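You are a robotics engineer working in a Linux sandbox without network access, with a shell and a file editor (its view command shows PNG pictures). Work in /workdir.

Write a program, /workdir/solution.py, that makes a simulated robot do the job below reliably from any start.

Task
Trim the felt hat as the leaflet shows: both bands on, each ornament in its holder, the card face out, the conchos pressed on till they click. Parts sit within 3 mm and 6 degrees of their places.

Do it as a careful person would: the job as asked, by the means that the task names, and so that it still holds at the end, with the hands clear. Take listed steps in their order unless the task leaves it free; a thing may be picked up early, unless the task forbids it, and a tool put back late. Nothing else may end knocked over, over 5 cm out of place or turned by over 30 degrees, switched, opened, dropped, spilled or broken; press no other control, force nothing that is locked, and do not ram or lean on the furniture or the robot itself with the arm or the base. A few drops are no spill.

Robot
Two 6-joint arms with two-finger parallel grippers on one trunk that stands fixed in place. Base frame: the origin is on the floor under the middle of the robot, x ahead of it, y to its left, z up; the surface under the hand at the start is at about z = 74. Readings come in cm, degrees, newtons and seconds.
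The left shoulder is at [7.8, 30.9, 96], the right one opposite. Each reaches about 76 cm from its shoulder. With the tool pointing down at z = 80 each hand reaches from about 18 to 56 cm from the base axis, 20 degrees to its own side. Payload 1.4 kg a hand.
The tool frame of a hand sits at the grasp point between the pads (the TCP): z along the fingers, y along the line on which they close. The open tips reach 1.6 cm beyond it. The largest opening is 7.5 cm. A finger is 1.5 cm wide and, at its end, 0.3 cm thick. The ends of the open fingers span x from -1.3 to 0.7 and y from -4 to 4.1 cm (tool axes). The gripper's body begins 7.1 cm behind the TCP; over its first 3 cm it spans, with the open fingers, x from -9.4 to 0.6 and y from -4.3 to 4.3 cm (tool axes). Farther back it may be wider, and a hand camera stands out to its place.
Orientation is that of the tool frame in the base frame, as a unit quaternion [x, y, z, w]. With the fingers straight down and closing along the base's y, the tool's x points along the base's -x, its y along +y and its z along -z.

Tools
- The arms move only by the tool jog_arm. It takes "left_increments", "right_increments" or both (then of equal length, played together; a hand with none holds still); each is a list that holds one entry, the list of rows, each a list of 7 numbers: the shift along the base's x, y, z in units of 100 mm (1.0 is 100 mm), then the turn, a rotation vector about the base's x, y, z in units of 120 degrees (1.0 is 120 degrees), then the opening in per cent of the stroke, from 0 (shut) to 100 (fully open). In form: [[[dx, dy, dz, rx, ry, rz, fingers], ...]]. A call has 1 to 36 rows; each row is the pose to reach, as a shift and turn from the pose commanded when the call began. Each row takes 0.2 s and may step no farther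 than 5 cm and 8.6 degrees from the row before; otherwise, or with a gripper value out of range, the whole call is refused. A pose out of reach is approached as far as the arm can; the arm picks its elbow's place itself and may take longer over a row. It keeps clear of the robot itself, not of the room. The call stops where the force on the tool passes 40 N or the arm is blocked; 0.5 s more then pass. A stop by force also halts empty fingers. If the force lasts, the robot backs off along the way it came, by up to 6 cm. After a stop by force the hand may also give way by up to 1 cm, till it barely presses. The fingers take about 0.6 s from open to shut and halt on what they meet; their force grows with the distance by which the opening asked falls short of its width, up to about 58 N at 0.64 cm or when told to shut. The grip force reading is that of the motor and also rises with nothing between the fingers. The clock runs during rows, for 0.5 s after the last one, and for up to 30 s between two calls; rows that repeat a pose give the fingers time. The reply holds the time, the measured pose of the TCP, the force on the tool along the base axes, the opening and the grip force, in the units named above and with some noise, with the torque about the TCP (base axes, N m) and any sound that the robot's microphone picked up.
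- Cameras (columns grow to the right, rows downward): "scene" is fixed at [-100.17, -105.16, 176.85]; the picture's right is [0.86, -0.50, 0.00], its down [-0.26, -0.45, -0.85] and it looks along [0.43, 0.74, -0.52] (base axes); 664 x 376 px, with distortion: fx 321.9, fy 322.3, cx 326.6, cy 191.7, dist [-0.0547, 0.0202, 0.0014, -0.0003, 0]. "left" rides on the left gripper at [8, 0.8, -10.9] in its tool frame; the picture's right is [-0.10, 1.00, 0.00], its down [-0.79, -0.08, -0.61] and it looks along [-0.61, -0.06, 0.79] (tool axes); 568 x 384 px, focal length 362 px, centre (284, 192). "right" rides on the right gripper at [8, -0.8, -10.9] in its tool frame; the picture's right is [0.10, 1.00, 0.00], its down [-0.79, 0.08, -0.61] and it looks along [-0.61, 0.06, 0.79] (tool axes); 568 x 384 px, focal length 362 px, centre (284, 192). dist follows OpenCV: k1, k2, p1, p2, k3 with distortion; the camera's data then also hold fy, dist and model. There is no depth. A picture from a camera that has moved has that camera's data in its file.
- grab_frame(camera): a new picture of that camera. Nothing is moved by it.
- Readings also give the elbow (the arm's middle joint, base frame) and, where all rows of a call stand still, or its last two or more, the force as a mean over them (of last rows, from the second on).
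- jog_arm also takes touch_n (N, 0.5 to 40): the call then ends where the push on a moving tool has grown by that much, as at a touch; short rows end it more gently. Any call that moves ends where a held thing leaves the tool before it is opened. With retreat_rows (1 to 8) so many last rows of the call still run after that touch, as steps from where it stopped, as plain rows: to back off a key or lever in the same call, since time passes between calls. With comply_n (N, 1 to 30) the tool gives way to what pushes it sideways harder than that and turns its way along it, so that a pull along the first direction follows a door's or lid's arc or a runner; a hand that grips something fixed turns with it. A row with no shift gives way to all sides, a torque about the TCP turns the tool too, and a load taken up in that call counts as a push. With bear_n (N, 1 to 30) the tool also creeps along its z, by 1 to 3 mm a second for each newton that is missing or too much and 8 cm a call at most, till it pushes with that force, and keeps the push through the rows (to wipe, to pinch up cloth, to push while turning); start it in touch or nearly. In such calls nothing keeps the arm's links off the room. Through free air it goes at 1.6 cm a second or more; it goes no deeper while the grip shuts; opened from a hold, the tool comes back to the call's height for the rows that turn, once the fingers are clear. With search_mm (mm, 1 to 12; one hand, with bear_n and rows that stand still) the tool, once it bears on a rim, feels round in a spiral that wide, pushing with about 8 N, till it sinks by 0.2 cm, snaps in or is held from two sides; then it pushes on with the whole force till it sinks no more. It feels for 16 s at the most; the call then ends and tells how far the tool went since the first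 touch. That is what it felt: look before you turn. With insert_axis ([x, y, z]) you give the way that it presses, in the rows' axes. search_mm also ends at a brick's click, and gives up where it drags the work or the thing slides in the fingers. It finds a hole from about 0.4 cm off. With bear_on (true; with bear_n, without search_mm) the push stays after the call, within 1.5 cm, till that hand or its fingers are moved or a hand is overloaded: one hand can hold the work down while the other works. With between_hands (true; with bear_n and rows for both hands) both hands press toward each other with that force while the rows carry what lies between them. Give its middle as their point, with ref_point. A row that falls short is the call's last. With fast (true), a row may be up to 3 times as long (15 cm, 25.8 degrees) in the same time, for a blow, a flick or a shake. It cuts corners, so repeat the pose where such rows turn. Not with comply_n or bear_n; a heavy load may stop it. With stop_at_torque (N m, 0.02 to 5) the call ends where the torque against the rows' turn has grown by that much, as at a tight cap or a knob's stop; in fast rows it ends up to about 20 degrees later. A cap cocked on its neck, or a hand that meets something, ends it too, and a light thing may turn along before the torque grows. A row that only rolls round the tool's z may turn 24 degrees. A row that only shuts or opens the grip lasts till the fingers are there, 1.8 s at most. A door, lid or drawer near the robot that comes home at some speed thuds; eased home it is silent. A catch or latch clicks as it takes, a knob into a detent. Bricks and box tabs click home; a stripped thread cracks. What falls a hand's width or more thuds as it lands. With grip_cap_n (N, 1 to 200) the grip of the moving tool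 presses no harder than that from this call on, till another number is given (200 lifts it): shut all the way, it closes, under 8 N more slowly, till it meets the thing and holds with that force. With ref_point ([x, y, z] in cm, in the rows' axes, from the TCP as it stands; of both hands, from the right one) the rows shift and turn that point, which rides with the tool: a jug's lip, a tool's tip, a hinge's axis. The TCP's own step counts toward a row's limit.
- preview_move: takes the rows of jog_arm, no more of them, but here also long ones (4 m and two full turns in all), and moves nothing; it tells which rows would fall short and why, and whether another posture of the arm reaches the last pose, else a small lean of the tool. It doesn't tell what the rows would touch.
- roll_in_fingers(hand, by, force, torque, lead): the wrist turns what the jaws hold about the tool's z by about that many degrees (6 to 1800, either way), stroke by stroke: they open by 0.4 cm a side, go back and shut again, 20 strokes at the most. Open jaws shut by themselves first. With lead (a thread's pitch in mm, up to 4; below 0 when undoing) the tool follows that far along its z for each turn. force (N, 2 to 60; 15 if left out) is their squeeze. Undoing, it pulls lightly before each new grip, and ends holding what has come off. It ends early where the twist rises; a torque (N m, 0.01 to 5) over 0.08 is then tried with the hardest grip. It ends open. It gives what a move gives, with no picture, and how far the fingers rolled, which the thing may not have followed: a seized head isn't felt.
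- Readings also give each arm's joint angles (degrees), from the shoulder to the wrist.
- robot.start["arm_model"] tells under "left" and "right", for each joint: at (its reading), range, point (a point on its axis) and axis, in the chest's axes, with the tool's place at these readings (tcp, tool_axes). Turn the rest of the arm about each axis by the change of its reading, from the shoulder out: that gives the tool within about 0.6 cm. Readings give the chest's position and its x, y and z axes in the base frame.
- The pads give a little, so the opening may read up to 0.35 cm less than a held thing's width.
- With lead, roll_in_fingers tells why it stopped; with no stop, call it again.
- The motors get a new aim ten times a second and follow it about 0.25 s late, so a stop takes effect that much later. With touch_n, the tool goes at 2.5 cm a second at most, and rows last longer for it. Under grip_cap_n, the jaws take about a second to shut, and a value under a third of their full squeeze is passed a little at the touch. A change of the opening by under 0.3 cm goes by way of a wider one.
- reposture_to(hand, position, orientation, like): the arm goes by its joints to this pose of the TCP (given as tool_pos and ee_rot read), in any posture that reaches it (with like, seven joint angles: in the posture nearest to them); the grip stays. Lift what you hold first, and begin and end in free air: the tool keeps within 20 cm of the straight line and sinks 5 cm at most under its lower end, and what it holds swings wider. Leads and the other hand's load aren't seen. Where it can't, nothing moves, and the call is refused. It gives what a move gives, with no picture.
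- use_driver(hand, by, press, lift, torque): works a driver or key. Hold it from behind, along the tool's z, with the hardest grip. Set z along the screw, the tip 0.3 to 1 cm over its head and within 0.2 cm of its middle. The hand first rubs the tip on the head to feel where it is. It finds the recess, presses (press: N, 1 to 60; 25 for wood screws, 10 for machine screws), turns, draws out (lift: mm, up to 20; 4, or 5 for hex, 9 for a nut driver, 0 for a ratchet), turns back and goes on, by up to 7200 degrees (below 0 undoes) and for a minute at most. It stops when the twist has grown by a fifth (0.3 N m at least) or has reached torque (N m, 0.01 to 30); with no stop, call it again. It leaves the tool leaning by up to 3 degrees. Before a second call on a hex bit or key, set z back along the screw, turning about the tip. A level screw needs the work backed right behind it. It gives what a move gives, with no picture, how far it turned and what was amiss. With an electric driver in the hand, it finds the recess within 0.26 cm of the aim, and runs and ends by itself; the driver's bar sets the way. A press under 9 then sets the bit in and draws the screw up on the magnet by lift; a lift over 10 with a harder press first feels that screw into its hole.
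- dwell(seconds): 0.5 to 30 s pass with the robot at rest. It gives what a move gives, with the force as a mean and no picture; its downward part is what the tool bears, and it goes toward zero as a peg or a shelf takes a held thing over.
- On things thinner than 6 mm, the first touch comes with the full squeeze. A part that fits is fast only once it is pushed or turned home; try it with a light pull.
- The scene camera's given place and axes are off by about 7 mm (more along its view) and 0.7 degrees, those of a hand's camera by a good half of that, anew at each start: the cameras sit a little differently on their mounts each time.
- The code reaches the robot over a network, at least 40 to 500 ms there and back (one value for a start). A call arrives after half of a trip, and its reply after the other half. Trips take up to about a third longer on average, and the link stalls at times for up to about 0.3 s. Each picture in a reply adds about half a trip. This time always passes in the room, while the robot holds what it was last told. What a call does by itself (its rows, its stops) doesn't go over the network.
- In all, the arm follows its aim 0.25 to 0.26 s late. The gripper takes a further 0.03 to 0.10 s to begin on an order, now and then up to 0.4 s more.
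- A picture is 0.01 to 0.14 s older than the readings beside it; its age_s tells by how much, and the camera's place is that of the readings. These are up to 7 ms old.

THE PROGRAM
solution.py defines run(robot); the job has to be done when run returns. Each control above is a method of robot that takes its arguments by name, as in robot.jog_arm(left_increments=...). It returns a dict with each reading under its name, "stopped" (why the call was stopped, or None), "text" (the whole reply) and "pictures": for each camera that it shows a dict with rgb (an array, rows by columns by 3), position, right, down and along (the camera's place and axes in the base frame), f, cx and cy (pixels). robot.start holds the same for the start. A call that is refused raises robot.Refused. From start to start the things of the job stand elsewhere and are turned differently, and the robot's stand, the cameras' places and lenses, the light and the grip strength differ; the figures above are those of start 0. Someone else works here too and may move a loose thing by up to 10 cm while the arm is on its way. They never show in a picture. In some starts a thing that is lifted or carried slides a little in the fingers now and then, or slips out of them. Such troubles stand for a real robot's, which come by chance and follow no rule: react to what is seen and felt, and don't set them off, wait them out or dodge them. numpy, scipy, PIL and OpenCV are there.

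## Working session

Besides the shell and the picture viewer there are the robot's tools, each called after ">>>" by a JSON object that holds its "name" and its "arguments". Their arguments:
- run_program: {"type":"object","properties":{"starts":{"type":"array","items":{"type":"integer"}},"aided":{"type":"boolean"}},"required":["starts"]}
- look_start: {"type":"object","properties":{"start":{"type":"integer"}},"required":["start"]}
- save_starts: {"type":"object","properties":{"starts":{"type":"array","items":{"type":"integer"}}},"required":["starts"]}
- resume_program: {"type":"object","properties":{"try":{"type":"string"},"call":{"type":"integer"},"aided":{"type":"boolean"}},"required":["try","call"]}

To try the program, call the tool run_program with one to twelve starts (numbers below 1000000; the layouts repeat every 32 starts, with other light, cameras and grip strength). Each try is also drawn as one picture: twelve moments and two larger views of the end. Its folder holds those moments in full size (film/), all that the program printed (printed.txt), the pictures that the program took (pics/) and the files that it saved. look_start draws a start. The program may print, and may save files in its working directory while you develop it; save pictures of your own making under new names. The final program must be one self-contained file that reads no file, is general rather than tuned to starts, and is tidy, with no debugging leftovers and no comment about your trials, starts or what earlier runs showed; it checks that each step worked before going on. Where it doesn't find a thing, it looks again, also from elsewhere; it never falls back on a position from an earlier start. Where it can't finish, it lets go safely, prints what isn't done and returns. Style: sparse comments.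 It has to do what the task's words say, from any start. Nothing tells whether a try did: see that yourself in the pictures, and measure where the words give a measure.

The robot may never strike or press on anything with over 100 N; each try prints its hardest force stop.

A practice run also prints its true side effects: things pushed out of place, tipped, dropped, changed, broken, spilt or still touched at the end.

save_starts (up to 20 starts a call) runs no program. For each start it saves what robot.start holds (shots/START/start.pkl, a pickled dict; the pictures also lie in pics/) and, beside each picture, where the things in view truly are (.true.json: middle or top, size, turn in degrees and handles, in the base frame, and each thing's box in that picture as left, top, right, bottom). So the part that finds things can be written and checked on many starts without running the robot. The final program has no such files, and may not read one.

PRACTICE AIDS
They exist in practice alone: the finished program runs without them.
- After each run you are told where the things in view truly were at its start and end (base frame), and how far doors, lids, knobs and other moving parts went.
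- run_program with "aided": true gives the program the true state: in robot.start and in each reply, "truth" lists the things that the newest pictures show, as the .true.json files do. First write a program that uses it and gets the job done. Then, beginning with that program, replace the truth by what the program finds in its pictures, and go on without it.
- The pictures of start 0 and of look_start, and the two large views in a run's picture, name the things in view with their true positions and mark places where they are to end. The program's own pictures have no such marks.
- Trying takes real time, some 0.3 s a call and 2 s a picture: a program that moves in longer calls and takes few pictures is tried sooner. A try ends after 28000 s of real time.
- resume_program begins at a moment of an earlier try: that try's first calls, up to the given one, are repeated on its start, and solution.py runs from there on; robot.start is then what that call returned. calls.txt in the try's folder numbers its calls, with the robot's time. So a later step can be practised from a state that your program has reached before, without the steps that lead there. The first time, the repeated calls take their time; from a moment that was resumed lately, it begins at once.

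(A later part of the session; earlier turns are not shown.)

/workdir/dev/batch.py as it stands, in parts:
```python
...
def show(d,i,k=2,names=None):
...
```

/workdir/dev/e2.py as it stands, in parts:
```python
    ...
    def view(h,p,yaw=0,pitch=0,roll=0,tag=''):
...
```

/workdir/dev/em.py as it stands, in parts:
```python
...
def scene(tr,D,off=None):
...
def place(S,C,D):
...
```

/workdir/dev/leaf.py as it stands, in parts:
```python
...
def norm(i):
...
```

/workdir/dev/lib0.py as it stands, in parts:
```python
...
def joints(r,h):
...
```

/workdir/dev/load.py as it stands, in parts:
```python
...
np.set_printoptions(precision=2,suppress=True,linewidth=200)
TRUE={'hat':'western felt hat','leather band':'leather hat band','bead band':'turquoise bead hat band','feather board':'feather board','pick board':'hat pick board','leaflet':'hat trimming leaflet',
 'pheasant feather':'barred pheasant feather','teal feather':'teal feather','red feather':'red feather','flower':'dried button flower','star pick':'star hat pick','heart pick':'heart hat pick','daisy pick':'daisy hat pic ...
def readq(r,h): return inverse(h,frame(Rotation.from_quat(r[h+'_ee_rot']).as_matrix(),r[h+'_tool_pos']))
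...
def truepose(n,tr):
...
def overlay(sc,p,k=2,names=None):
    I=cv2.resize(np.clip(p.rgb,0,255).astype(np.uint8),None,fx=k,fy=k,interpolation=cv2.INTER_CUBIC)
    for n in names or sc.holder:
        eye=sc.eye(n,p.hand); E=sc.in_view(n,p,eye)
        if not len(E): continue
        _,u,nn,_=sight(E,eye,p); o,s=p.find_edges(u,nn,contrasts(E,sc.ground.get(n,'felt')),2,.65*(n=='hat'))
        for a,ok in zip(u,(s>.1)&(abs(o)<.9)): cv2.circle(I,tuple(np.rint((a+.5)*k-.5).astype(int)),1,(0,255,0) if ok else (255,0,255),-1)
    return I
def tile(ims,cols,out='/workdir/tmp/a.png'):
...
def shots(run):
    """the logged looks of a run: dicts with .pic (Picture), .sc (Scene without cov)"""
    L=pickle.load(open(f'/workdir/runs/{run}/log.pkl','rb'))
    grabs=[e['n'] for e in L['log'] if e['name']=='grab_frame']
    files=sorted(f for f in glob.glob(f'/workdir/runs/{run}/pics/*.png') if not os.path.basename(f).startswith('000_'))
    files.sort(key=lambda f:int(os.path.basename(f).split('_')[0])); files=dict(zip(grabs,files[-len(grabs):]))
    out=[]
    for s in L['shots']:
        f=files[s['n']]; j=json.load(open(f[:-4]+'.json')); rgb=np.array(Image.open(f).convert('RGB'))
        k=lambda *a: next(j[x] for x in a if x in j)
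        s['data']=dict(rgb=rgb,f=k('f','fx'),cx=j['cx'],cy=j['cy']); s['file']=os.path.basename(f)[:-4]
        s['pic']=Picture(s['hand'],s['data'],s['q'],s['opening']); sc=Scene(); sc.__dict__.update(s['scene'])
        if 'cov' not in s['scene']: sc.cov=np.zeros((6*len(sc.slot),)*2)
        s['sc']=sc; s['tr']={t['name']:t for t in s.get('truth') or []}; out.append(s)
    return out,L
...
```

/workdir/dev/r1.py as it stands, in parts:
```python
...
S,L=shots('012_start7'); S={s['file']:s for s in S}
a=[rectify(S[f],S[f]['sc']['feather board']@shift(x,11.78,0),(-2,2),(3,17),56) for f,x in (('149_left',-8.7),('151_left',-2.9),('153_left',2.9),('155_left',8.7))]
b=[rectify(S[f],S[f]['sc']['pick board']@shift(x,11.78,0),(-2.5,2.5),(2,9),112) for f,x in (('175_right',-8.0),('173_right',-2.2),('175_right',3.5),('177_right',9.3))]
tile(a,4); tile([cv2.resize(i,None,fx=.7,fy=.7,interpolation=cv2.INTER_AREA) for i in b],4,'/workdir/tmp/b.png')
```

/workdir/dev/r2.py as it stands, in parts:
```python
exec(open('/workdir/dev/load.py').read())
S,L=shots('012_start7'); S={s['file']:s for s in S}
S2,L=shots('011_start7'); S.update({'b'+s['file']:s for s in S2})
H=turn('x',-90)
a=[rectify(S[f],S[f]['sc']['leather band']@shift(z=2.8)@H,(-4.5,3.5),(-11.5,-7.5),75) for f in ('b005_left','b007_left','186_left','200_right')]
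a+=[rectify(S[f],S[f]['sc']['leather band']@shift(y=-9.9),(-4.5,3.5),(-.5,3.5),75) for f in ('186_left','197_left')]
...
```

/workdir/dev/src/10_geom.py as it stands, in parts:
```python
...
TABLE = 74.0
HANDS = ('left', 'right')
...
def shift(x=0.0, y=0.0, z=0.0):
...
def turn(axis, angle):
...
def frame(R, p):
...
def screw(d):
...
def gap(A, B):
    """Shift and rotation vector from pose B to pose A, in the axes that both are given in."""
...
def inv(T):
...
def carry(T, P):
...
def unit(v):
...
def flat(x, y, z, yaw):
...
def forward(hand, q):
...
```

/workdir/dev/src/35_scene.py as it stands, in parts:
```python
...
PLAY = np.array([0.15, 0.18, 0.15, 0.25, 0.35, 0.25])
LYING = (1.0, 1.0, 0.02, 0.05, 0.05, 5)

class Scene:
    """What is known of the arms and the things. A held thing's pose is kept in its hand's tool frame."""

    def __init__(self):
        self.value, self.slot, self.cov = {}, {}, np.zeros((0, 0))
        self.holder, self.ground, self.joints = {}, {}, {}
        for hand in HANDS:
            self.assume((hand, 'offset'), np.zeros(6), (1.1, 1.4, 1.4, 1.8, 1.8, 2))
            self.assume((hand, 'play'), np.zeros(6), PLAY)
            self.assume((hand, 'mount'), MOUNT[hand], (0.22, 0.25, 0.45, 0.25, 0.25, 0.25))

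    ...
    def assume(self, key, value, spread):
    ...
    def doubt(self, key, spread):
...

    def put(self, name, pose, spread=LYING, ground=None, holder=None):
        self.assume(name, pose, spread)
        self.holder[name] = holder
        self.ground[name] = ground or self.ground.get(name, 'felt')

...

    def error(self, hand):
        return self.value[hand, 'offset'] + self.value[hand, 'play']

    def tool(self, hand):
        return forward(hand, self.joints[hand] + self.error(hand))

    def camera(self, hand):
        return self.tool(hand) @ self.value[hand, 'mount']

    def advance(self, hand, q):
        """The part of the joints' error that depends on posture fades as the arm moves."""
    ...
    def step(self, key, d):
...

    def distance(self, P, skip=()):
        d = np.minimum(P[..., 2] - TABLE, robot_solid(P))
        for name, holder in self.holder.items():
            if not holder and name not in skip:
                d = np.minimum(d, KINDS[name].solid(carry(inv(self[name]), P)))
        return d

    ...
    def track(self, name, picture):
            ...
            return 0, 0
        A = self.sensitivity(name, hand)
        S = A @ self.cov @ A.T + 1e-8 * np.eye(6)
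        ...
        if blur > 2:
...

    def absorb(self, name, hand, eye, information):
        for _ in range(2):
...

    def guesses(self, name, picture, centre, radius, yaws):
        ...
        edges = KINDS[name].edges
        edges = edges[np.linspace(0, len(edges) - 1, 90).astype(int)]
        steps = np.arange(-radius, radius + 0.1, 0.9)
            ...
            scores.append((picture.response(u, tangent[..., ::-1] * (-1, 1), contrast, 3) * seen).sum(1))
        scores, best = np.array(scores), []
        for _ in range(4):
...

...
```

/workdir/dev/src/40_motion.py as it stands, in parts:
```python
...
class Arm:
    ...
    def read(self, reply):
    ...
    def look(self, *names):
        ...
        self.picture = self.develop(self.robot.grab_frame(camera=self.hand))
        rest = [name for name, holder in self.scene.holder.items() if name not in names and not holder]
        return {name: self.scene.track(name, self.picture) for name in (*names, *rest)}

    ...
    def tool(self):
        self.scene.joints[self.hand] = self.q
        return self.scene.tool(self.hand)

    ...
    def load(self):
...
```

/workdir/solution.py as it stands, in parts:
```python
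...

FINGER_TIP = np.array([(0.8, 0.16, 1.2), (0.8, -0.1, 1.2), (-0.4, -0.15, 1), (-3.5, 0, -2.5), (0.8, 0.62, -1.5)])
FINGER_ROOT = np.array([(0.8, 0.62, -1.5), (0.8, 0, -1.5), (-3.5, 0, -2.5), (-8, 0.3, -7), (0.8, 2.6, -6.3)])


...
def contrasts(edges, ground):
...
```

View /workdir/tmp/a.png

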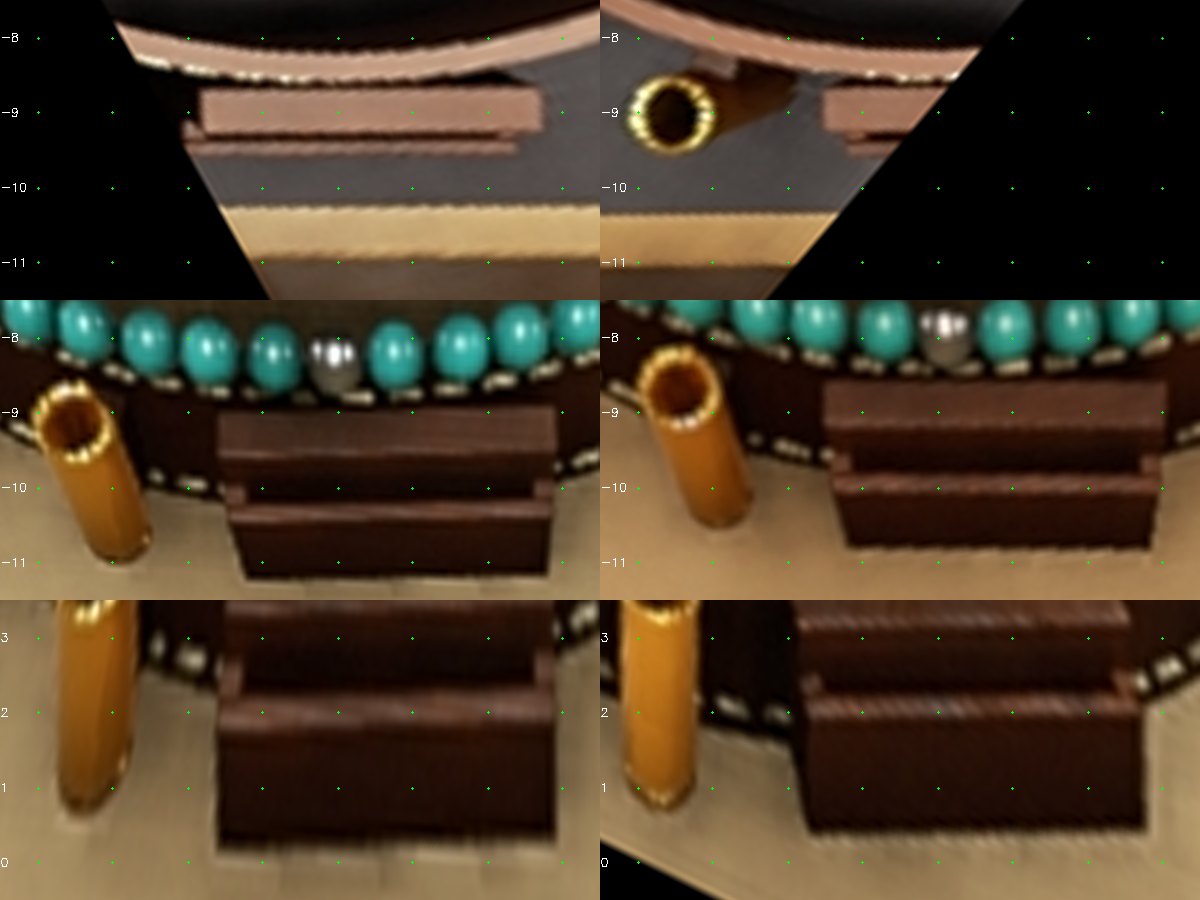

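View /workdir/tmp/b.png

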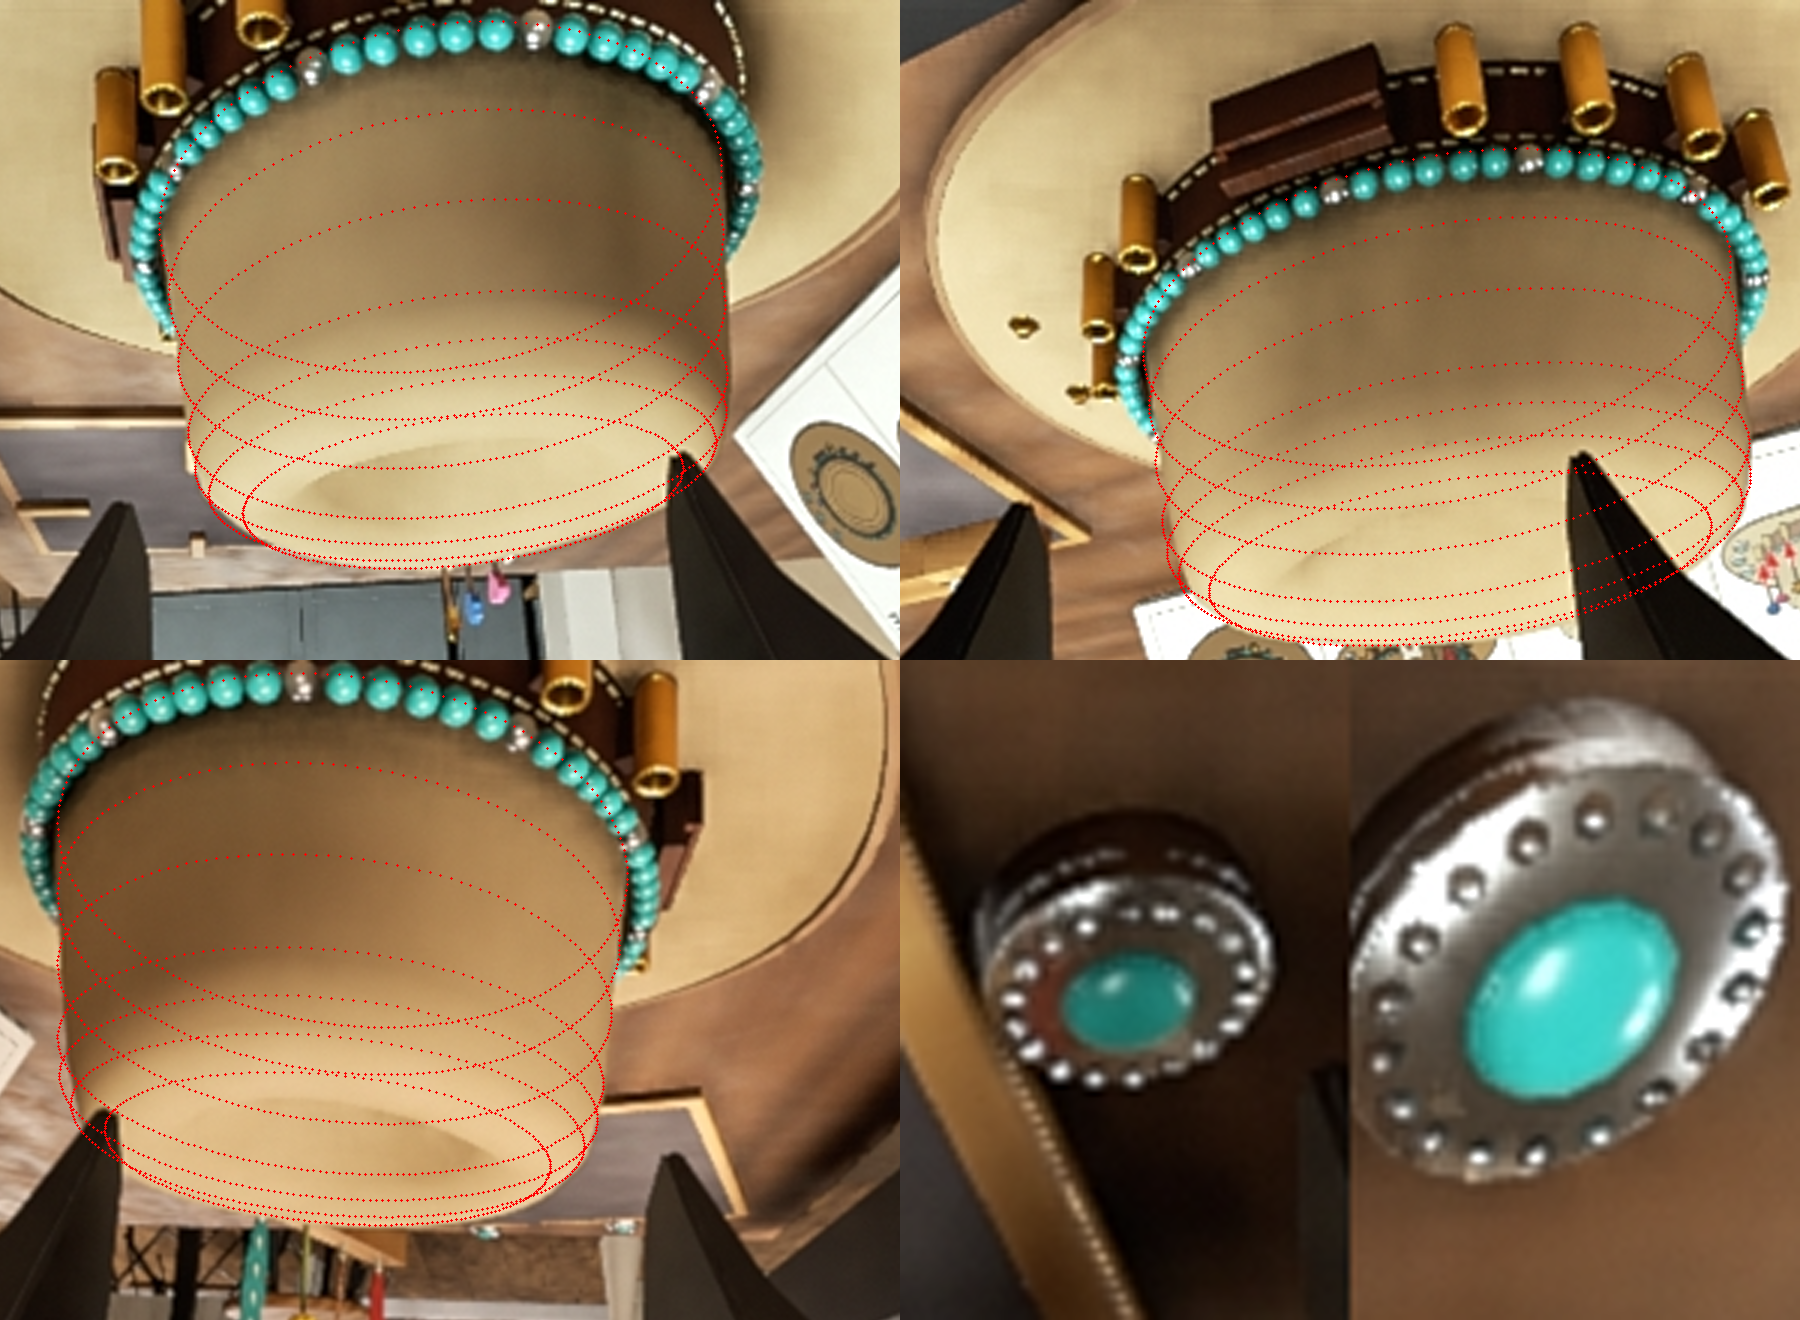

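```bash
cd /workdir && cp -r dev/src dev/src_old && rm dev/src/28_kinds.py && cat > dev/src/20_models.py <<'E'

# ---------------------------------------------------------------- edge models

COLOUR = dict(table=(150, 108, 75), felt=(105, 95, 100), wood=(220, 180, 120), shade=(120, 85, 35),
              hat=(205, 180, 130), binding=(150, 105, 65), stud=(130, 90, 15), rim=(150, 95, 70),
              leather=(50, 24, 15), bore=(50, 28, 5), brass=(200, 160, 60), tube=(150, 90, 20),
              bead=(50, 180, 170), silver=(130, 115, 105), finger=(30, 30, 30), paper=(235, 230, 222),
              quill=(215, 205, 185), red=(165, 30, 30), teal=(25, 105, 100), pheasant=(120, 65, 25),
              stalk=(65, 65, 20), flower=(215, 180, 30), star=(160, 105, 20), heart=(195, 80, 120),
              daisy=(60, 110, 175), ground=(np.nan,) * 3)
UP = np.array([0.0, 0, 1])
TUBES = {'pheasant': (-10.49, -2.84, -17.7), 'teal': (-8.86, -5.66, -12.6), 'red': (-6.41, -7.77, -8.3),
         'flower': (-3.52, -9.06, -4), 'star': (6.18, -7.92, 7.4), 'heart': (9.02, -5.47, 12.7),
         'daisy': (10.66, -2.29, 18.4)}
STUDS = np.array([(12.92, -4.44), (13.83, 0), (12.92, 4.44)])


def edge(P, T, left, right, facing=(0, 0, 0), also=(0, 0, 0), radius=0):
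    """Rows of point, tangent, the colours on both sides, two normals that must face the camera, a rod's radius."""
    parts = np.broadcast_arrays(*map(np.atleast_2d, (P, unit(np.array(T, float)), COLOUR[left], COLOUR[right], facing, also)))
    return np.c_[np.hstack(parts), np.full(len(parts[0]), radius)]


def oval(a, b, z, n, x=0, y=0):
    t = (np.arange(n) + 0.5) * 2 * np.pi / n
    return np.c_[x + a * np.cos(t), y + b * np.sin(t), z + 0 * t], unit(np.c_[-a * np.sin(t), b * np.cos(t), 0 * t])


def line(points, n):
    points = np.array(points, float)
    steps = np.diff(points, axis=0)
    along = ((np.arange(n) + 0.5) / n)[:, None, None]
    return (points[:-1] + along * steps).reshape(-1, 3), unit(np.tile(steps, (n, 1)))


def sided(P, T, left, right, side):
    """A level edge that shows only from its right (1) or its left (-1)."""
    return edge(P, T, left, right, side * np.cross(T, UP))


def rod(P, T, radius, colour, ground='ground'):
    return np.vstack([edge(P, sign * np.array(T), colour, ground, radius=radius) for sign in (1, -1)])


def ball(centre, radius, colour, n, lower_half=False):
    T = oval(1, 1, 0, n)[1]
    if lower_half:
        return edge(centre, T, colour, 'ground', 0.25 * np.cross(T, UP), radius=radius)
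    return rod(centre, unit(T + np.outer(np.arange(n) % 2, UP)), radius, colour)


def crease(P, a, b, colour):
    """Where two faces with the normals a and b meet; it is an outline if just one of them shows."""
    return np.vstack([edge(P, np.cross(m, n), colour, 'ground', 30 * np.array(m), -30 * np.array(n)) for m, n in ((a, b), (b, a))])


def upright(outline):
    return [(x, 0, z) for x, z in outline]


def plate(outline, half, colour, n):
    P, T = line(upright(outline), n)
    return np.vstack([crease(P + (0, side * half, 0), (0, side, 0), np.cross(T, (0, -1, 0)), colour) for side in (1, -1)])


def stem(top, radius, colour):
    return np.r_[rod(*line([(0, 0, 0.2), (0, 0, top)], 10), radius, colour), ball((0, 0, radius / 2), radius, colour, 16, True)]


def board_edges(top):
    return np.r_[
        edge(*line([(-11.72, 9, 0.86), (-11.72, -14.25, 0.86), (11.72, -14.25, 0.86), (11.72, 9, 0.86)], 20), 'felt', 'wood'),
        sided(*line([(-12.5, 9, 0.8), (-12.5, -15, 0.8), (12.5, -15, 0.8), (12.5, 9, 0.8)], 20), 'wood', 'table', -1),
        sided(*line([(10.7, 10.56, 0.86), (-10.7, 10.56, 0.86)], 20), 'felt', 'shade', -1),
        sided(*line([(10.7, 10.56, top), (-10.7, 10.56, top)], 10), 'shade', 'wood', -1),
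        edge(*line([(10.7, 13.01, top), (-10.7, 13.01, top)], 20), 'wood', 'table', (0, -1, -0.5))]


def curl(y):
    y = np.minimum(np.abs(y) / 14.41, 1)
    return 0.46 + 0.12 * y ** 2 + 1.15 * y ** 4 + 0.11 * y ** 8


def hat_edges():
    P = oval(15.97, 14.41, 0, 110)[0]
    P[:, 2] = curl(P[:, 1])
    studs = [edge(*oval(0.56, 0.56, 0.56, 8, x, y), 'stud', 'hat') for x, y in STUDS]
    return np.vstack([edge(P, np.roll(P, -1, 0) - np.roll(P, 1, 0), 'hat', 'binding'), *studs])


def leather_edges():
    rows = [sided(*oval(9.52, 8.16, 2.87, 70), 'leather', 'rim', -1),
            sided(*oval(9.52, 8.16, 2.87, 50), 'ground', 'rim', 1),
            sided(*oval(9.9, 8.54, 2.87, 50), 'rim', 'ground', -1),
            sided(*oval(9.82, 8.46, 0, 40), 'ground', 'leather', -1),
            sided(*line([(-2.1, -9.25, 2.8), (2.1, -9.25, 2.8)], 6), 'rim', 'leather', 1),
            sided(*line([(-2.1, -9.8, 2.1), (2.1, -9.8, 2.1)], 6), 'rim', 'leather', 1),
            sided(*line([(-2.1, -9.8, 0.3), (2.1, -9.8, 0.3)], 6), 'leather', 'ground', 1)]
    for side in (1, -1):
        rows += [crease(line([(2.25 * side, -9.8, 0.3), (2.25 * side, -9.8, 1.7)], 3)[0], (0, -1, 0), (side, 0, 0), 'leather'),
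                 crease(line([(2.25 * side, -9.8, 0.3), (2.25 * side, -9.1, 0.3)], 2)[0], (0, 0, -1), (side, 0, 0), 'leather')]
    for x, y, _ in TUBES.values():
        P, T = oval(0.55, 0.55, 0.3, 8, x, y)
        rows += [edge(*oval(0.35, 0.35, 2.76, 10, x, y), 'bore', 'brass'), edge(P, T, 'tube', 'ground', 0.3 * np.cross(T, UP)),
                 rod(*line([(x, y, 0.3), (x, y, 2.5)], 4), 0.55, 'tube')]
    return np.vstack(rows)


def bead_edges():
    P, T = oval(9.97, 8.61, 0, 720)
    length = np.cumsum(np.linalg.norm(P - np.roll(P, 1, 0), axis=1))
    beads = np.searchsorted(length, [k / 72 * length[-1] for k in range(72) if k % 6])
    return rod(P[beads], T[beads], 0.35, 'bead')


def feather_edges(colour, length):
    t, width = (0.04, 0.1, 0.2, 0.35, 0.5, 0.65, 0.8, 0.92, 1), (0.55, 0.8, 1.05, 1.22, 1.24, 1.12, 0.85, 0.5, 0.1)
    half = np.c_[width, 3.7 + (length - 3.7) * np.array(t)]
    vane = plate(np.r_[half, half[::-1] * (-1, 1)], 0.02, colour, 2)
    shaft = rod(*line([(0, 0, 4.2), (0, 0, length)], 14), 0.09, 'quill', colour)
    vane[:, 12:15] = unit(vane[:, 12:15]) * np.where(np.abs(unit(vane[:, 12:15])[:, 1:2]) > 0.99, 0.6, 30)
    return np.r_[vane, shaft, stem(3.7, 0.2, 'quill')]


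def rosette(points, outer, inner):
    k = np.arange(2 * points + 1)
    r, t = np.where(k % 2, inner, outer), k * np.pi / points
    return np.c_[-r * np.sin(t), 6.65 + r * np.cos(t)]


def heart():
    half = np.array([(0, 5.6), (0.45, 6.05), (0.9, 6.55), (1.03, 7), (0.85, 7.35), (0.5, 7.42), (0.15, 7.2)])
    return np.r_[half, half[::-1] * (-1, 1)]


def card_edges():
    rows = [plate([(-1.9, 0), (1.9, 0), (1.9, 6), (-1.9, 6), (-1.9, 0)], 0.05, 'paper', 8)]
    for x, z, w, h, n in ((0, 3, 1.03, 1.4, 5), (-1.35, 5.42, 0.2, 0.28, 1)):
        P, T = line(upright([(x, z - h), (x + w, z), (x, z + h), (x - w, z), (x, z - h)]), n)
        rows.append(edge(P - (0, 0.05, 0), T, 'red', 'paper', (0, -0.6, 0)))
    return np.vstack(rows)


def leaflet_edges():
    return edge(*line([(-21, -2, 21), (-21, -9.6, 0.1), (21, -9.6, 0.1), (21, -2, 21)], 30), 'paper', 'ground', (0, -1, 0.3))


def finger_edges(opening):
    outline = [(0.79, 0.16, 1.16), (0.81, 0.62, -1.5), (0.84, 2.06, -5)]
    back = [(-3.48, 0, -2.5), (-0.39, -0.15, 0.96), (0.79, -0.11, 1.16)]
    rows = []
    for side in (1, -1):
        for points, n in ((outline, 10), ([back[2], outline[0]], 3), (back, 6))[:3 if opening > 5 else 2]:
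            points = (np.array(points) + (0, opening / 2, 0)) * (1, side, 1)
            rows.append(edge(*line(points[::-side], n), 'finger', 'felt'))
    return np.vstack(rows)

E
cat > dev/src/25_shapes.py <<'E'

# ---------------------------------------------------------------- solids, as signed distances

def box(P, low, high):
    d = np.maximum(np.subtract(low, P), P - high)
    return np.linalg.norm(np.maximum(d, 0), axis=-1) + np.minimum(d.max(-1), 0)


def off_oval(P, a, b):
    x, y = P[..., 0] + 1e-6, P[..., 1]
    r = np.hypot(x / a, y / b)
    return (r - 1) * r / np.hypot(x / a ** 2, y / b ** 2)


def slab(side, P, low, high):
    up = np.maximum(low - P[..., 2], P[..., 2] - high)
    return np.hypot(np.maximum(side, 0), np.maximum(up, 0)) + np.minimum(np.maximum(side, up), 0)


def hat_solid(P):
    taper = np.interp(P[..., 2], (0.5, 9, 10, 10.7, 11.2), (0, 0.9, 1.05, 1.4, 2))
    return np.minimum(slab(off_oval(P, 16.1, 14.7), P, 0, curl(P[..., 1])), slab(off_oval(P, 9.7, 8.35) + taper, P, 0, 11.2))


def board_solid(top):
    return lambda P: np.minimum(box(P, (-12.5, -15, 0), (12.5, 15, 0.85)), box(P, (-11.7, 10.55, 0), (11.7, 13, top)))


def leather_solid(P):
    tubes = np.min([np.hypot(P[..., 0] - x, P[..., 1] - y) for x, y, _ in TUBES.values()], 0) - 0.55
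    wall = np.abs(off_oval(P, 10.01, 8.65) + 0.105 * np.clip(P[..., 2], 0, 3)) - 0.19
    return np.minimum(slab(np.minimum(wall, tubes), P, 0, 2.8), box(P, (-2.25, -9.8, 0.3), (2.25, -8.6, 2.5)))


def bead_solid(P):
    return np.hypot(off_oval(P, 9.97, 8.61), P[..., 2]) - 0.4


def ornament_solid(neck, width, depth, length):
    return lambda P: np.minimum(box(P, (-width, -depth, neck), (width, depth, length)),
                                slab(np.hypot(P[..., 0], P[..., 1]) - 0.18, P, 0, neck))


def concho_solid(P):
    return slab(np.hypot(P[..., 0], P[..., 1]) - 1.2, P, 0, 0.8)


def leaflet_solid(P):
    lean = (np.abs(P[..., 1]) - 9.7) * 0.94 + P[..., 2] * 0.34
    return np.maximum(np.maximum(lean, np.abs(P[..., 0]) - 21), P[..., 2] - 26.5)


def robot_solid(P):
    return box(P, (-30, -40, 0), (14, 40, 90))


class Kind:
    """A thing's edges, its solid, balls that stand for it while it is carried, and the edge points that prove it."""

    def __init__(self, edges, solid, points=((0, 0, 0),), radius=0.2, enough=40):
        self.edges, self.solid, self.enough = edges, solid, enough
        self.balls = np.c_[points, np.full(len(points), radius)]
        self.middle = (edges[:, :3].min(0) + edges[:, :3].max(0)) / 2
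        self.extent = np.linalg.norm(edges[:, :3] - self.middle, axis=1).max() + 1.5


def ornament(edges, neck, width, depth, length):
    points = [(x, 0, z) for z in np.arange(0.2, length, 0.9) for x in ((0,) if z < neck else (0.2 - width, 0, width - 0.2))]
    kind = Kind(np.vstack(edges), ornament_solid(neck, width, depth, length), points, enough=14)
    kind.width, kind.depth, kind.length = width, depth, length
    return kind


FEATHERS = {'red': 13.2, 'teal': 14.3, 'pheasant': 15.6}
PICKS = {'star': rosette(5, 1.17, 0.62), 'heart': heart(), 'daisy': rosette(8, 1.08, 0.85)}
CONCHOS = ('concho 1', 'concho 2', 'concho 3')
KINDS = {
    'hat': Kind(hat_edges(), hat_solid),
    'leather band': Kind(leather_edges(), leather_solid,
                         np.r_[oval(10, 8.65, 0.2, 24)[0], [(1.03 * x, 1.03 * y, 0.4) for x, y, _ in TUBES.values()]]),
    'bead band': Kind(bead_edges(), bead_solid, oval(9.97, 8.61, 0, 24)[0], 0.4),
    'feather board': Kind(board_edges(3.82), board_solid(3.8)),
    'pick board': Kind(board_edges(3.02), board_solid(3.0)),
    'leaflet': Kind(leaflet_edges(), leaflet_solid, enough=25),
    'card': ornament([card_edges()], 0, 1.9, 0.05, 6),
    'flower': ornament([ball((0, 0, 10), 1.08, 'flower', 10), stem(8.8, 0.17, 'stalk')], 9, 1.05, 1.05, 11),
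    **{name: ornament([feather_edges(name, length)], 4.2, 1.2, 0.1, length) for name, length in FEATHERS.items()},
    **{name: ornament([plate(outline, 0.28, name, 2), stem(5.5, 0.16, 'silver')], 5.7, 1.05, 0.3, outline[:, 1].max())
       for name, outline in PICKS.items()},
    **{name: Kind(edge(*oval(0.55, 0.55, 0.87, 20), 'bead', 'silver', UP), concho_solid, oval(0.8, 0.8, 0.4, 6)[0], 0.4, 10)
       for name in CONCHOS}}
RACKS = {'red': ('feather board', -8.7), 'pheasant': ('feather board', -2.9), 'flower': ('feather board', 2.9),
         'teal': ('feather board', 8.7), 'card': ('pick board', -8.7), 'heart': ('pick board', -2.9),
         'daisy': ('pick board', 2.9), 'star': ('pick board', 8.7)}
SEATS = {'leather band': ('hat', shift(z=0.47)), 'bead band': ('hat', shift(z=3.72)),
         'card': ('leather band', shift(0, -9.42, 0.4)),
         **{name: ('leather band', flat(x, y, 0.4, yaw)) for name, (x, y, yaw) in TUBES.items()}}

E
cat > dev/src/30_vision.py <<'E'

# ---------------------------------------------------------------- vision

class Picture:
    def __init__(self, hand, data, q, opening):
        self.hand, self.q, self.opening = hand, q, opening
        self.focal, self.centre = data['f'], np.array([data['cx'], data['cy']]) - 0.5
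        self.rgb = cv2.GaussianBlur(np.asarray(data['rgb'], np.float32), (0, 0), 0.6)
        self.backdrop = cv2.medianBlur(np.ascontiguousarray(data['rgb'], np.uint8), 21)
        self.size = np.array(self.rgb.shape[1::-1])
        self.slopes, self.free = {}, None

    def project(self, Q):
        return Q[..., :2] / np.maximum(Q[..., 2:], 1) * self.focal + self.centre

    def look_up(self, image, u):
        u = np.clip(np.rint(u).astype(int), 0, self.size - 1)
        return image[u[..., 1], u[..., 0]]

    def response(self, edges, u, normal, blur):
        """How well the blurred picture's slopes at the pixels u agree with these edges."""
        if blur not in self.slopes:
            smooth = cv2.GaussianBlur(np.log(self.rgb + 10), (0, 0), blur)
            self.slopes[blur] = np.stack([cv2.Sobel(smooth, -1, 1, 0), cv2.Sobel(smooth, -1, 0, 1)], 2) * blur / 3.2
        side = np.where(np.isnan(edges[:, 6:7]), -6, 6)
        ground = self.look_up(self.backdrop, (u[:1] if u.ndim > normal.ndim else u) + side * normal)
        slope = (self.look_up(self.slopes[blur], u) * contrast(edges, ground, ground)[..., None, :]).sum(-1)
        along = slope[..., 0] * normal[..., 1] - slope[..., 1] * normal[..., 0]
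        return np.clip((slope * normal).sum(-1) - 0.5 * np.abs(along), -0.2, 0.4)

    def find_edges(self, edges, u, normal, reach, floor=0):
        """Offset along each normal to the nearest strong edge of the expected colours, and its strength."""
        steps = np.arange(-reach - 2, reach + 3.0)
        at = (u + steps[:, None, None] * normal).astype(np.float32)
        profile = cv2.remap(self.rgb, at[..., 0], at[..., 1], cv2.INTER_LINEAR, borderMode=cv2.BORDER_REPLICATE)
        profile = np.maximum(profile, floor * profile.max(0))
        level = cv2.blur(profile, (1, 7))[2:-2] + 10
        rise, expected = profile[2:] - profile[:-2], contrast(edges, profile[:-4], profile[4:])
        before, here, after = ((rise[k:len(rise) - 2 + k] / level * expected).sum(2) for k in range(3))
        strength = here * (here >= before) * (here >= after) * likeness(edges, profile[:-4], profile[4:])
        best = (strength * np.exp(-0.5 * (steps[2:-2, None] / (0.7 * reach)) ** 2)).argmax(0)
        a, b, c, strength = (x[best, np.arange(len(u))] for x in (before, here, after, strength))
        return steps[2:-2][best] + np.clip(0.5 * (a - c) / np.minimum(a - 2 * b + c, -1e-6), -0.5, 0.5), strength


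def hue(rgb):
    logs = np.log(rgb + 10.0)
    return logs - logs.mean(-1, keepdims=True)


def contrast(edges, left, right):
    """The direction in which the log colour changes over each edge; the picture's colours stand in for the ground."""
    left, right = (np.where(np.isnan(own), seen, own) for own, seen in ((edges[:, 6:9], left), (edges[:, 9:12], right)))
    change = np.log((right + 10.0) / (left + 10.0))
    return unit(change - 0.5 * np.isnan(edges[:, 6:12]).any(1, keepdims=True) * change.mean(-1, keepdims=True))


def likeness(edges, left, right):
    """For outlines against the ground: whether the inner side is nearer to the thing's hue than the outer one."""
    flipped = np.isnan(edges[:, 6:7])
    own = hue(np.where(flipped, edges[:, 9:12], edges[:, 6:9]))
    inner, outer = (np.linalg.norm(hue(np.where(flipped, b, a)) - own, axis=-1) for a, b in ((left, right), (right, left)))
    return np.where(np.isnan(edges[:, 6:12]).any(1), np.exp(-(inner / (0.45 + 0.6 * outer)) ** 4), 1)


def sight(edges, eye, picture):
    """For a camera at the pose eye in a model's frame: its edge points' pixels, normals and Jacobians."""
    P, T = edges[:, :3], edges[:, 3:6]
    P = P + edges[:, 18:] * unit(np.cross(P - eye[:3, 3], T))
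    Q = carry(inv(eye), P)
    depth = np.maximum(Q[:, 2:], 1)
    G = np.stack([eye[:3, k] - Q[:, k:k + 1] / depth * eye[:3, 2] for k in (0, 1)], 1) * (picture.focal / depth)[:, None]
    tangent = unit((G * T[:, None]).sum(2))
    J = np.concatenate([G, np.radians(np.cross(P[:, None], G))], 2)
    return picture.project(Q), np.c_[-tangent[:, 1], tangent[:, 0]], J


def faces(edges, ray):
    return np.all([((normal * ray).sum(-1) > 0.12) | ~normal.any(1) for normal in (edges[:, 12:15], edges[:, 15:18])], 0)

E
python3 - <<'E'
s=open('/workdir/dev/src/35_scene.py').read()
def rep(a,b,n=1):
    global s
    assert s.count(a)>=1,a
    s=s.replace(a,b)
rep('''LYING = (1.0''','''FINGER_TIP = np.array([(0.8, 0.16, 1.2), (0.8, -0.1, 1.2), (-0.4, -0.15, 1), (-3.5, 0, -2.5), (0.8, 0.62, -1.5)])
FINGER_ROOT = np.array([(0.8, 0.62, -1.5), (0.8, 0, -1.5), (-3.5, 0, -2.5), (-8, 0.3, -7), (0.8, 2.6, -6.3)])
LYING = (1.0''')
rep('''A held thing's pose is kept in its hand's tool frame."""''','''A pose is kept in the frame of the hand or thing that bears it."""''')
rep("self.holder, self.ground, self.joints = {}, {}, {}","self.bearer, self.joints = {}, {}")
a=s.index("    def put("); b=s.index("    def error(")
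s=s[:a]+'''    def put(self, name, pose, spread=LYING, bearer=None):
        self.assume(name, pose, spread)
        self.bearer[name] = bearer

    def hand_over(self, name, bearer, spread):
        """Give a thing to another bearer without losing what is known of its place."""
        keys = self.chain(name) + self.chain(bearer)
        pose = inv(self[bearer]) @ self[name]
        A = self.sensitivity(keys, lambda: inv(self[name]) @ self[bearer])
        slot = self.slot[name]
        self.cov[slot] = A @ self.cov
        self.cov[:, slot] = self.cov @ A.T
        self.value[name], self.bearer[name] = pose, bearer
        self.doubt(name, spread)

    def forget(self, name):
        self.bearer.pop(name, None)

    def __contains__(self, name):
        return name in self.bearer

    def __getitem__(self, name):
        if name in HANDS:
            return forward(name, self.joints[name] + self.error(name))
        return self[self.bearer[name]] @ self.value[name] if name else np.eye(4)

    def chain(self, name):
        if name in HANDS:
            return [(name, 'offset'), (name, 'play')]
        return [name] + self.chain(self.bearer[name]) if name in self else []

'''+s[b:]
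rep('''    def tool(self, hand):
        return forward(hand, self.joints[hand] + self.error(hand))

''','')
rep("return self.tool(hand) @ self.value[hand, 'mount']","return self[hand] @ self.value[hand, 'mount']")
a=s.index("    def distance("); b=s.index("    def absorb(")
s=s[:a]+'''    def distance(self, P, skip=(), within=4):
        """Signed distance to the room and the things that no hand holds; true only up to within."""
        d = np.minimum(P[..., 2] - TABLE, robot_solid(P))
        for name, bearer in self.bearer.items():
            if bearer not in HANDS and name not in skip:
                kind, Q = KINDS[name], carry(inv(self[name]), P)
                near = ((Q - kind.middle) ** 2).sum(-1) < (kind.extent + within) ** 2
                if near.any():
                    d[near] = np.minimum(d[near], kind.solid(Q[near]))
        return d

    def eye(self, name, hand):
        return self.value[hand, 'mount'] if name == 'fingers' else inv(self[name]) @ self.camera(hand)

    def sensitivity(self, keys, view):
        """How the state moves a thing, in its own frame, relative to the pose that view() gives in that frame."""
        before, A = view(), np.zeros((6, len(self.cov)))
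        for key in set(keys):
            value = self.value[key]
            for k in range(6):
                self.step(key, np.eye(6)[k] * 1e-4)
                T = before @ inv(view())
                A[:, self.slot[key].start + k] = 1e4 * np.r_[T[:3, 3], np.degrees([T[2, 1], T[0, 2], T[1, 0]])]
                self.value[key] = value
        return A

    def seen_motion(self, name, hand):
        return self.sensitivity(self.chain(name) + self.chain(hand) + [(hand, 'mount')], lambda: self.eye(name, hand))

    def free_pixels(self, picture):
        if picture.free is None:
            mask = np.ones(picture.size[::-1], np.uint8)
            mask[300:] = mask[:2] = mask[:, :2] = mask[:, -2:] = 0
            for side, part in itertools.product((1, -1), (FINGER_TIP, FINGER_ROOT)):
                Q = carry(inv(self.value[picture.hand, 'mount']), (part + (0, picture.opening / 2, 0)) * (1, side, 1))
                cv2.fillConvexPoly(mask, cv2.convexHull(picture.project(Q).astype(np.int32)), 0)
            picture.free = cv2.erode(mask, np.ones((7, 7), np.uint8)) > 0
        return picture.free

    def in_view(self, name, picture, eye):
        if name == 'fingers':
            return finger_edges(picture.opening)
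        edges = KINDS[name].edges
        ray = unit(eye[:3, 3] - edges[:, :3])
        seen = picture.look_up(self.free_pixels(picture), picture.project(carry(inv(eye), edges[:, :3])))
        seen &= faces(edges, ray) & (np.abs((ray * edges[:, 3:6]).sum(1)) < 0.985)
        edges, ray = edges[seen], ray[seen]
        P = edges[:, :3] + edges[:, 18:] * unit(np.cross(edges[:, 3:6], ray))
        P = P[:, None] + ray[:, None] * np.geomspace(0.35, 16, 22)[:, None]
        others = self.distance(carry(self.camera(picture.hand) @ inv(eye), P), [name], 0)
        return edges[np.minimum(others, KINDS[name].solid(P)).min(1, initial=1) > -0.08]

    def track(self, name, picture):
        """Fit a thing to a picture. Returns how many of its edge points were found, and how many should show."""
        hand = picture.hand
        self.advance(hand, picture.q)
        start = self.eye(name, hand)
        edges = self.in_view(name, picture, start)
        if len(edges) < 8:
            return 0, 0
        A = self.seen_motion(name, hand)
        S = A @ self.cov @ A.T + 1e-8 * np.eye(6)
        u, normal, J = sight(edges, start, picture)
        blur = np.sqrt(np.einsum('mij,jk,mik->m', J, S, J).mean())
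        move, reach = np.zeros(6), (3, 2, 2)
        if blur > 2:
            draws = np.random.default_rng(0).standard_normal((1200, 6))
            root, best, some = np.linalg.cholesky(S), np.zeros(6), slice(0, None, len(edges) // 90 + 1)
            for scale, smooth in ((1.2, 3), (0.4, 2), (0.15, 1.2)):
                z = np.r_[[best], best + draws * scale]
                score = picture.response(edges[some], u[some] + np.einsum('mij,kj->kmi', J[some], z @ root.T), normal[some], smooth).sum(1)
                best = z[(score - 0.1 * (z * z).sum(1)).argmax()]
            move, reach = root @ best, (6, 4, 3, 2, 2)
            edges = self.in_view(name, picture, inv(screw(move)) @ start)
            if len(edges) < 8:
                return 0, 0
        prior = np.linalg.inv(S)
        for pixels in reach:
            u, normal, J = sight(edges, inv(screw(move)) @ start, picture)
            miss, strength = picture.find_edges(edges, u, normal, pixels, 0.65 * (name == 'hat'))
            J = (J * normal[..., None]).sum(1)
            d = np.zeros(6)
            for _ in range(3):
                weight = (strength > 0.1) / (1 + ((miss - J @ d) / max(pixels / 4, 0.7)) ** 2)
                information = J.T @ (J * weight[:, None])
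                d = np.linalg.solve(information + prior, J.T @ (weight * miss) - prior @ move)
            move = gap(screw(move) @ screw(d), np.eye(4))
        found = int(((strength > 0.1) & (np.abs(miss - J @ d) < 0.9)).sum())
        if found >= max(6, 0.45 * len(edges)) and move @ prior @ move < 30:
            self.absorb(name, hand, inv(screw(move)) @ start, information)
            return found, len(edges)
        return 0, len(edges)

'''+s[b:]
rep("A = self.sensitivity(name, hand)","A = self.seen_motion(name, hand)")
a=s.index("        edges = edges[np.linspace"); b=s.index("        scores, best = np.array")
s=s[:a]+'''        edges = edges[np.random.default_rng(0).permutation(len(edges))[:90]]
        steps = np.arange(-radius, radius + 0.1, 0.9)
        places = np.array([(x, y, 0) for x in steps for y in steps]) + centre
        scores = []
        for yaw in yaws:
            R = turn('z', yaw)
            P = carry(R, edges[:, :3]) + places[:, None]
            T, ray = carry(R, edges[:, 3:6]), unit(camera[:3, 3] - P)
            Q = carry(inv(camera), P + edges[:, 18:] * unit(np.cross(T, ray)))
            u = picture.project(Q)
            tangent = unit(picture.project(Q + 0.01 * T @ camera[:3, :3]) - u)
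            seen = picture.look_up(free, u) & faces(edges, ray @ R[:3, :3])
            scores.append((picture.response(edges, u, tangent[..., ::-1] * (-1, 1), 3) * seen).sum(1))
'''+s[b:]
open('/workdir/dev/src/35_scene.py','w').write(s)
s=open('/workdir/dev/src/40_motion.py').read()
rep("self.scene.holder.items() if name not in names and not holder]","self.scene.bearer.items() if name not in names and holder not in HANDS]")
rep("return self.scene.tool(self.hand)","return self.scene[self.hand]")
rep("self.scene.holder.items()","self.scene.bearer.items()")
open('/workdir/dev/src/40_motion.py','w').write(s)
s=open('/workdir/dev/load.py').read()
rep("for n in names or sc.holder:","for n in names or sc.bearer:")
rep("_,u,nn,_=sight(E,eye,p); o,s=p.find_edges(u,nn,contrasts(E,sc.ground.get(n,'felt')),2,.65*(n=='hat'))","u,nn,_=sight(E,eye,p); o,s=p.find_edges(E,u,nn,2,.65*(n=='hat'))")
rep("sc.__dict__.update(s['scene'])","sc.__dict__.update(s['scene']); sc.bearer=s['scene'].get('bearer',s['scene'].get('holder'))")
rep("'pheasant feather':","'pheasant':");rep("'teal feather':'","'teal':'");rep("'red feather':'","'red':'");rep("'star pick':","'star':");rep("'heart pick':","'heart':");rep("'daisy pick':","'daisy':")
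open('/workdir/dev/load.py','w').write(s)
s=open('/workdir/dev/harness.py').read()
rep("'pheasant feather':","'pheasant':");rep("'teal feather':'","'teal':'");rep("'red feather':'","'red':'");rep("'star pick':","'star':");rep("'heart pick':","'heart':");rep("'daisy pick':","'daisy':")
open('/workdir/dev/harness.py','w').write(s)
E
cat > dev/t5.py <<'E'
exec(open('/workdir/dev/load.py').read())
S,L=shots('012_start7'); tr={}
for s in S[:16]: tr={**s['tr'],**tr}
for e in L['log'][:3]: tr.update({t['name']:t for t in e['r'].get('truth',[])})
sc=Scene()
for h in HANDS: sc.joints[h]=[s for s in S if s['hand']==h][0]['q']
for n in ('feather board','pick board','hat'): sc.put(n,truepose(n,tr),(.05,.05,.02,.03,.03,.4))
for n in ('leather band','bead band'): sc.put(n,SEATS[n][1],(.1,.1,.03,.1,.1,4),'hat')
for n,(b,x) in RACKS.items(): sc.put(n,shift(x,11.78,.8),(.06,.06,.02,2.5,2.5,6),b)
sc.put('leaflet',flat(66.6,-11.2,74,-86),(.3,.3,.02,.05,.05,1))
ims={}
for s in S:
    if s['file'] in ('163_left',): sc.doubt('feather board',(5,5,0,0,0,10))
    t=time.time(); r={n:sc.track(n,s['pic']) for n in list(sc.bearer)+['fingers']}
    print(s['file'],'%.1fs'%(time.time()-t),' '.join('%s %d/%d'%(k[:6],*v) for k,v in r.items() if v[1]))
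    ims[s['file']]=overlay(sc,s['pic'],2)
for n in sc.bearer:
    if sc.bearer[n]: print(n,gap(sc.value[n],SEATS[n][1] if 'band' in n else shift(RACKS[n][1],11.78,.8)))
tile([ims[k][:620,100:1000] for k in ('151_left','175_right','186_left','209_right')],2)
E
export OMP_NUM_THREADS=1; timeout 500 python3 dev/t5.py
```

```text
134_left 1.0s feathe 89/95 hat 33/34 leathe 57/72 bead b 35/42 red 11/12 pheasa 52/66 flower 17/22 teal 57/68 leafle 14/20 finger 60/70
136_left 0.6s feathe 88/100 hat 25/25 leathe 20/21 bead b 16/18 red 54/66 pheasa 35/47 teal 33/41 finger 65/70
139_left 0.5s feathe 96/101 hat 14/14 red 35/40 pheasa 36/49 teal 49/70 finger 65/70
141_right 0.8s pick b 87/95 hat 70/75 leathe 53/64 bead b 36/44 card 39/42 heart 28/39 daisy 26/40 leafle 26/26 finger 64/70
144_right 0.5s pick b 87/100 card 38/42 daisy 27/40 star 0/28 leafle 18/20 finger 70/70
146_right 0.5s pick b 85/95 hat 54/56 leathe 10/10 bead b 16/18 card 41/42 daisy 25/39 star 0/26 finger 69/70
149_left 0.5s feathe 45/52 red 54/68 pheasa 41/60 flower 15/21 teal 46/68 leafle 0/25 finger 63/70
151_left 0.5s feathe 45/55 hat 24/24 red 37/42 pheasa 47/66 flower 19/20 teal 43/52 leafle 0/23 finger 60/70
153_left 0.6s feathe 45/53 hat 29/29 bead b 13/20 red 49/68 pheasa 33/38 flower 17/19 teal 49/66 leafle 26/42 finger 59/70
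155_left 0.6s feathe 41/48 hat 25/26 bead b 17/24 red 13/17 pheasa 43/68 flower 16/21 teal 51/68 leafle 0/48 finger 62/70
158_left 0.7s feathe 60/68 pick b 0/60 hat 46/46 leathe 77/99 bead b 41/53 red 44/64 pheasa 42/68 flower 16/24 teal 45/68 card 0/18 heart 0/10 daisy 15/19 star 14/19 leafle 0/42 finger 67/70
160_left 0.4s feathe 60/68 red 16/21 pheasa 43/68 flower 22/24 teal 43/62 leafle 32/32 finger 58/70
163_left 0.3s red 0/56 pheasa 0/34 finger 66/70
165_left 0.2s feathe 0/19 finger 61/70
167_left 0.2s feathe 0/42 finger 63/70
171_right 0.5s pick b 35/43 hat 35/37 card 30/41 heart 0/25 daisy 19/35 leafle 36/40 finger 68/70
173_right 0.5s pick b 44/57 hat 21/21 card 24/34 heart 24/35 daisy 16/29 star 12/26 leafle 28/36 finger 68/70
175_right 0.5s pick b 47/57 card 26/42 heart 0/21 daisy 25/33 star 12/22 leafle 8/13 finger 70/70
177_right 0.5s pick b 46/54 card 26/40 heart 20/33 daisy 11/19 star 14/24 leafle 9/17 finger 69/70
180_right 0.4s pick b 63/69 card 38/42 heart 24/40 daisy 25/41 star 0/10 leafle 13/27 finger 66/70
182_right 0.6s feathe 0/23 pick b 61/72 hat 41/45 leathe 48/65 bead b 25/44 card 38/40 heart 21/37 daisy 27/38 star 18/28 leafle 23/40 finger 65/70
186_left 0.7s feathe 0/27 pick b 32/34 hat 44/77 leathe 0/129 bead b 26/49 card 7/8 finger 64/70
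188_left 0.5s feathe 0/18 pick b 8/8 hat 45/74 leathe 0/134 bead b 16/32 leafle 12/12 finger 66/70
190_left 0.6s pick b 75/103 hat 42/50 leathe 37/76 bead b 39/67 card 39/40 heart 0/34 leafle 0/63 finger 67/70
192_left 0.7s pick b 0/130 hat 43/44 leathe 41/59 bead b 35/65 card 0/40 heart 19/34 daisy 0/40 star 16/25 leafle 26/37 finger 69/70
194_left 0.5s pick b 9/9 hat 53/54 leathe 67/83 bead b 25/41 leafle 11/12 finger 65/70
197_left 0.5s pick b 70/74 hat 60/71 leathe 108/164 bead b 42/65 heart 0/10 daisy 27/39 star 0/25 leafle 0/67 finger 68/70
200_right 0.5s feathe 11/12 pick b 9/10 hat 51/88 leathe 83/156 bead b 29/46 finger 67/70
203_right 0.4s feathe 10/10 hat 53/90 leathe 0/120 bead b 12/26 finger 69/70
205_right 0.5s feathe 60/103 hat 37/42 leathe 42/72 bead b 35/65 teal 0/68 leafle 0/47 finger 67/70
207_right 0.5s feathe 0/111 hat 40/43 leathe 35/49 bead b 46/65 red 0/67 pheasa 0/66 flower 0/23 teal 0/68 leafle 21/36 finger 63/70
209_right 0.5s hat 74/78 leathe 51/69 bead b 24/44 leafle 10/13 finger 69/70
211_right 0.5s feathe 63/76 hat 55/65 leathe 99/147 bead b 43/65 red 0/68 pheasa 0/68 flower 0/21 teal 0/12 leafle 0/42 finger 68/70
leather band [ 0.01  0.08 -0.04  0.01  0.   -3.56]
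bead band [ 0.03  0.1   0.   -0.11 -0.06 -2.47]
red [ 0.04 -0.05  0.03 -0.32  0.82  1.51]
pheasant [ 0.03 -0.06  0.02  0.35  0.86  1.03]
flower [-0.02  0.05 -0.03  1.22  0.71 -1.17]
teal [-0.02 -0.04  0.03 -1.84  0.84 -1.18]
card [ 0.04 -0.03  0.01  0.56 -0.13  0.13]
heart [-0.05 -0.01  0.   -3.07 -1.63  0.42]
daisy [-0.07  0.02 -0.   -2.68 -1.62  0.91]
star [ 0.06 -0.   -0.01 -2.51 -2.84 -0.04]
```

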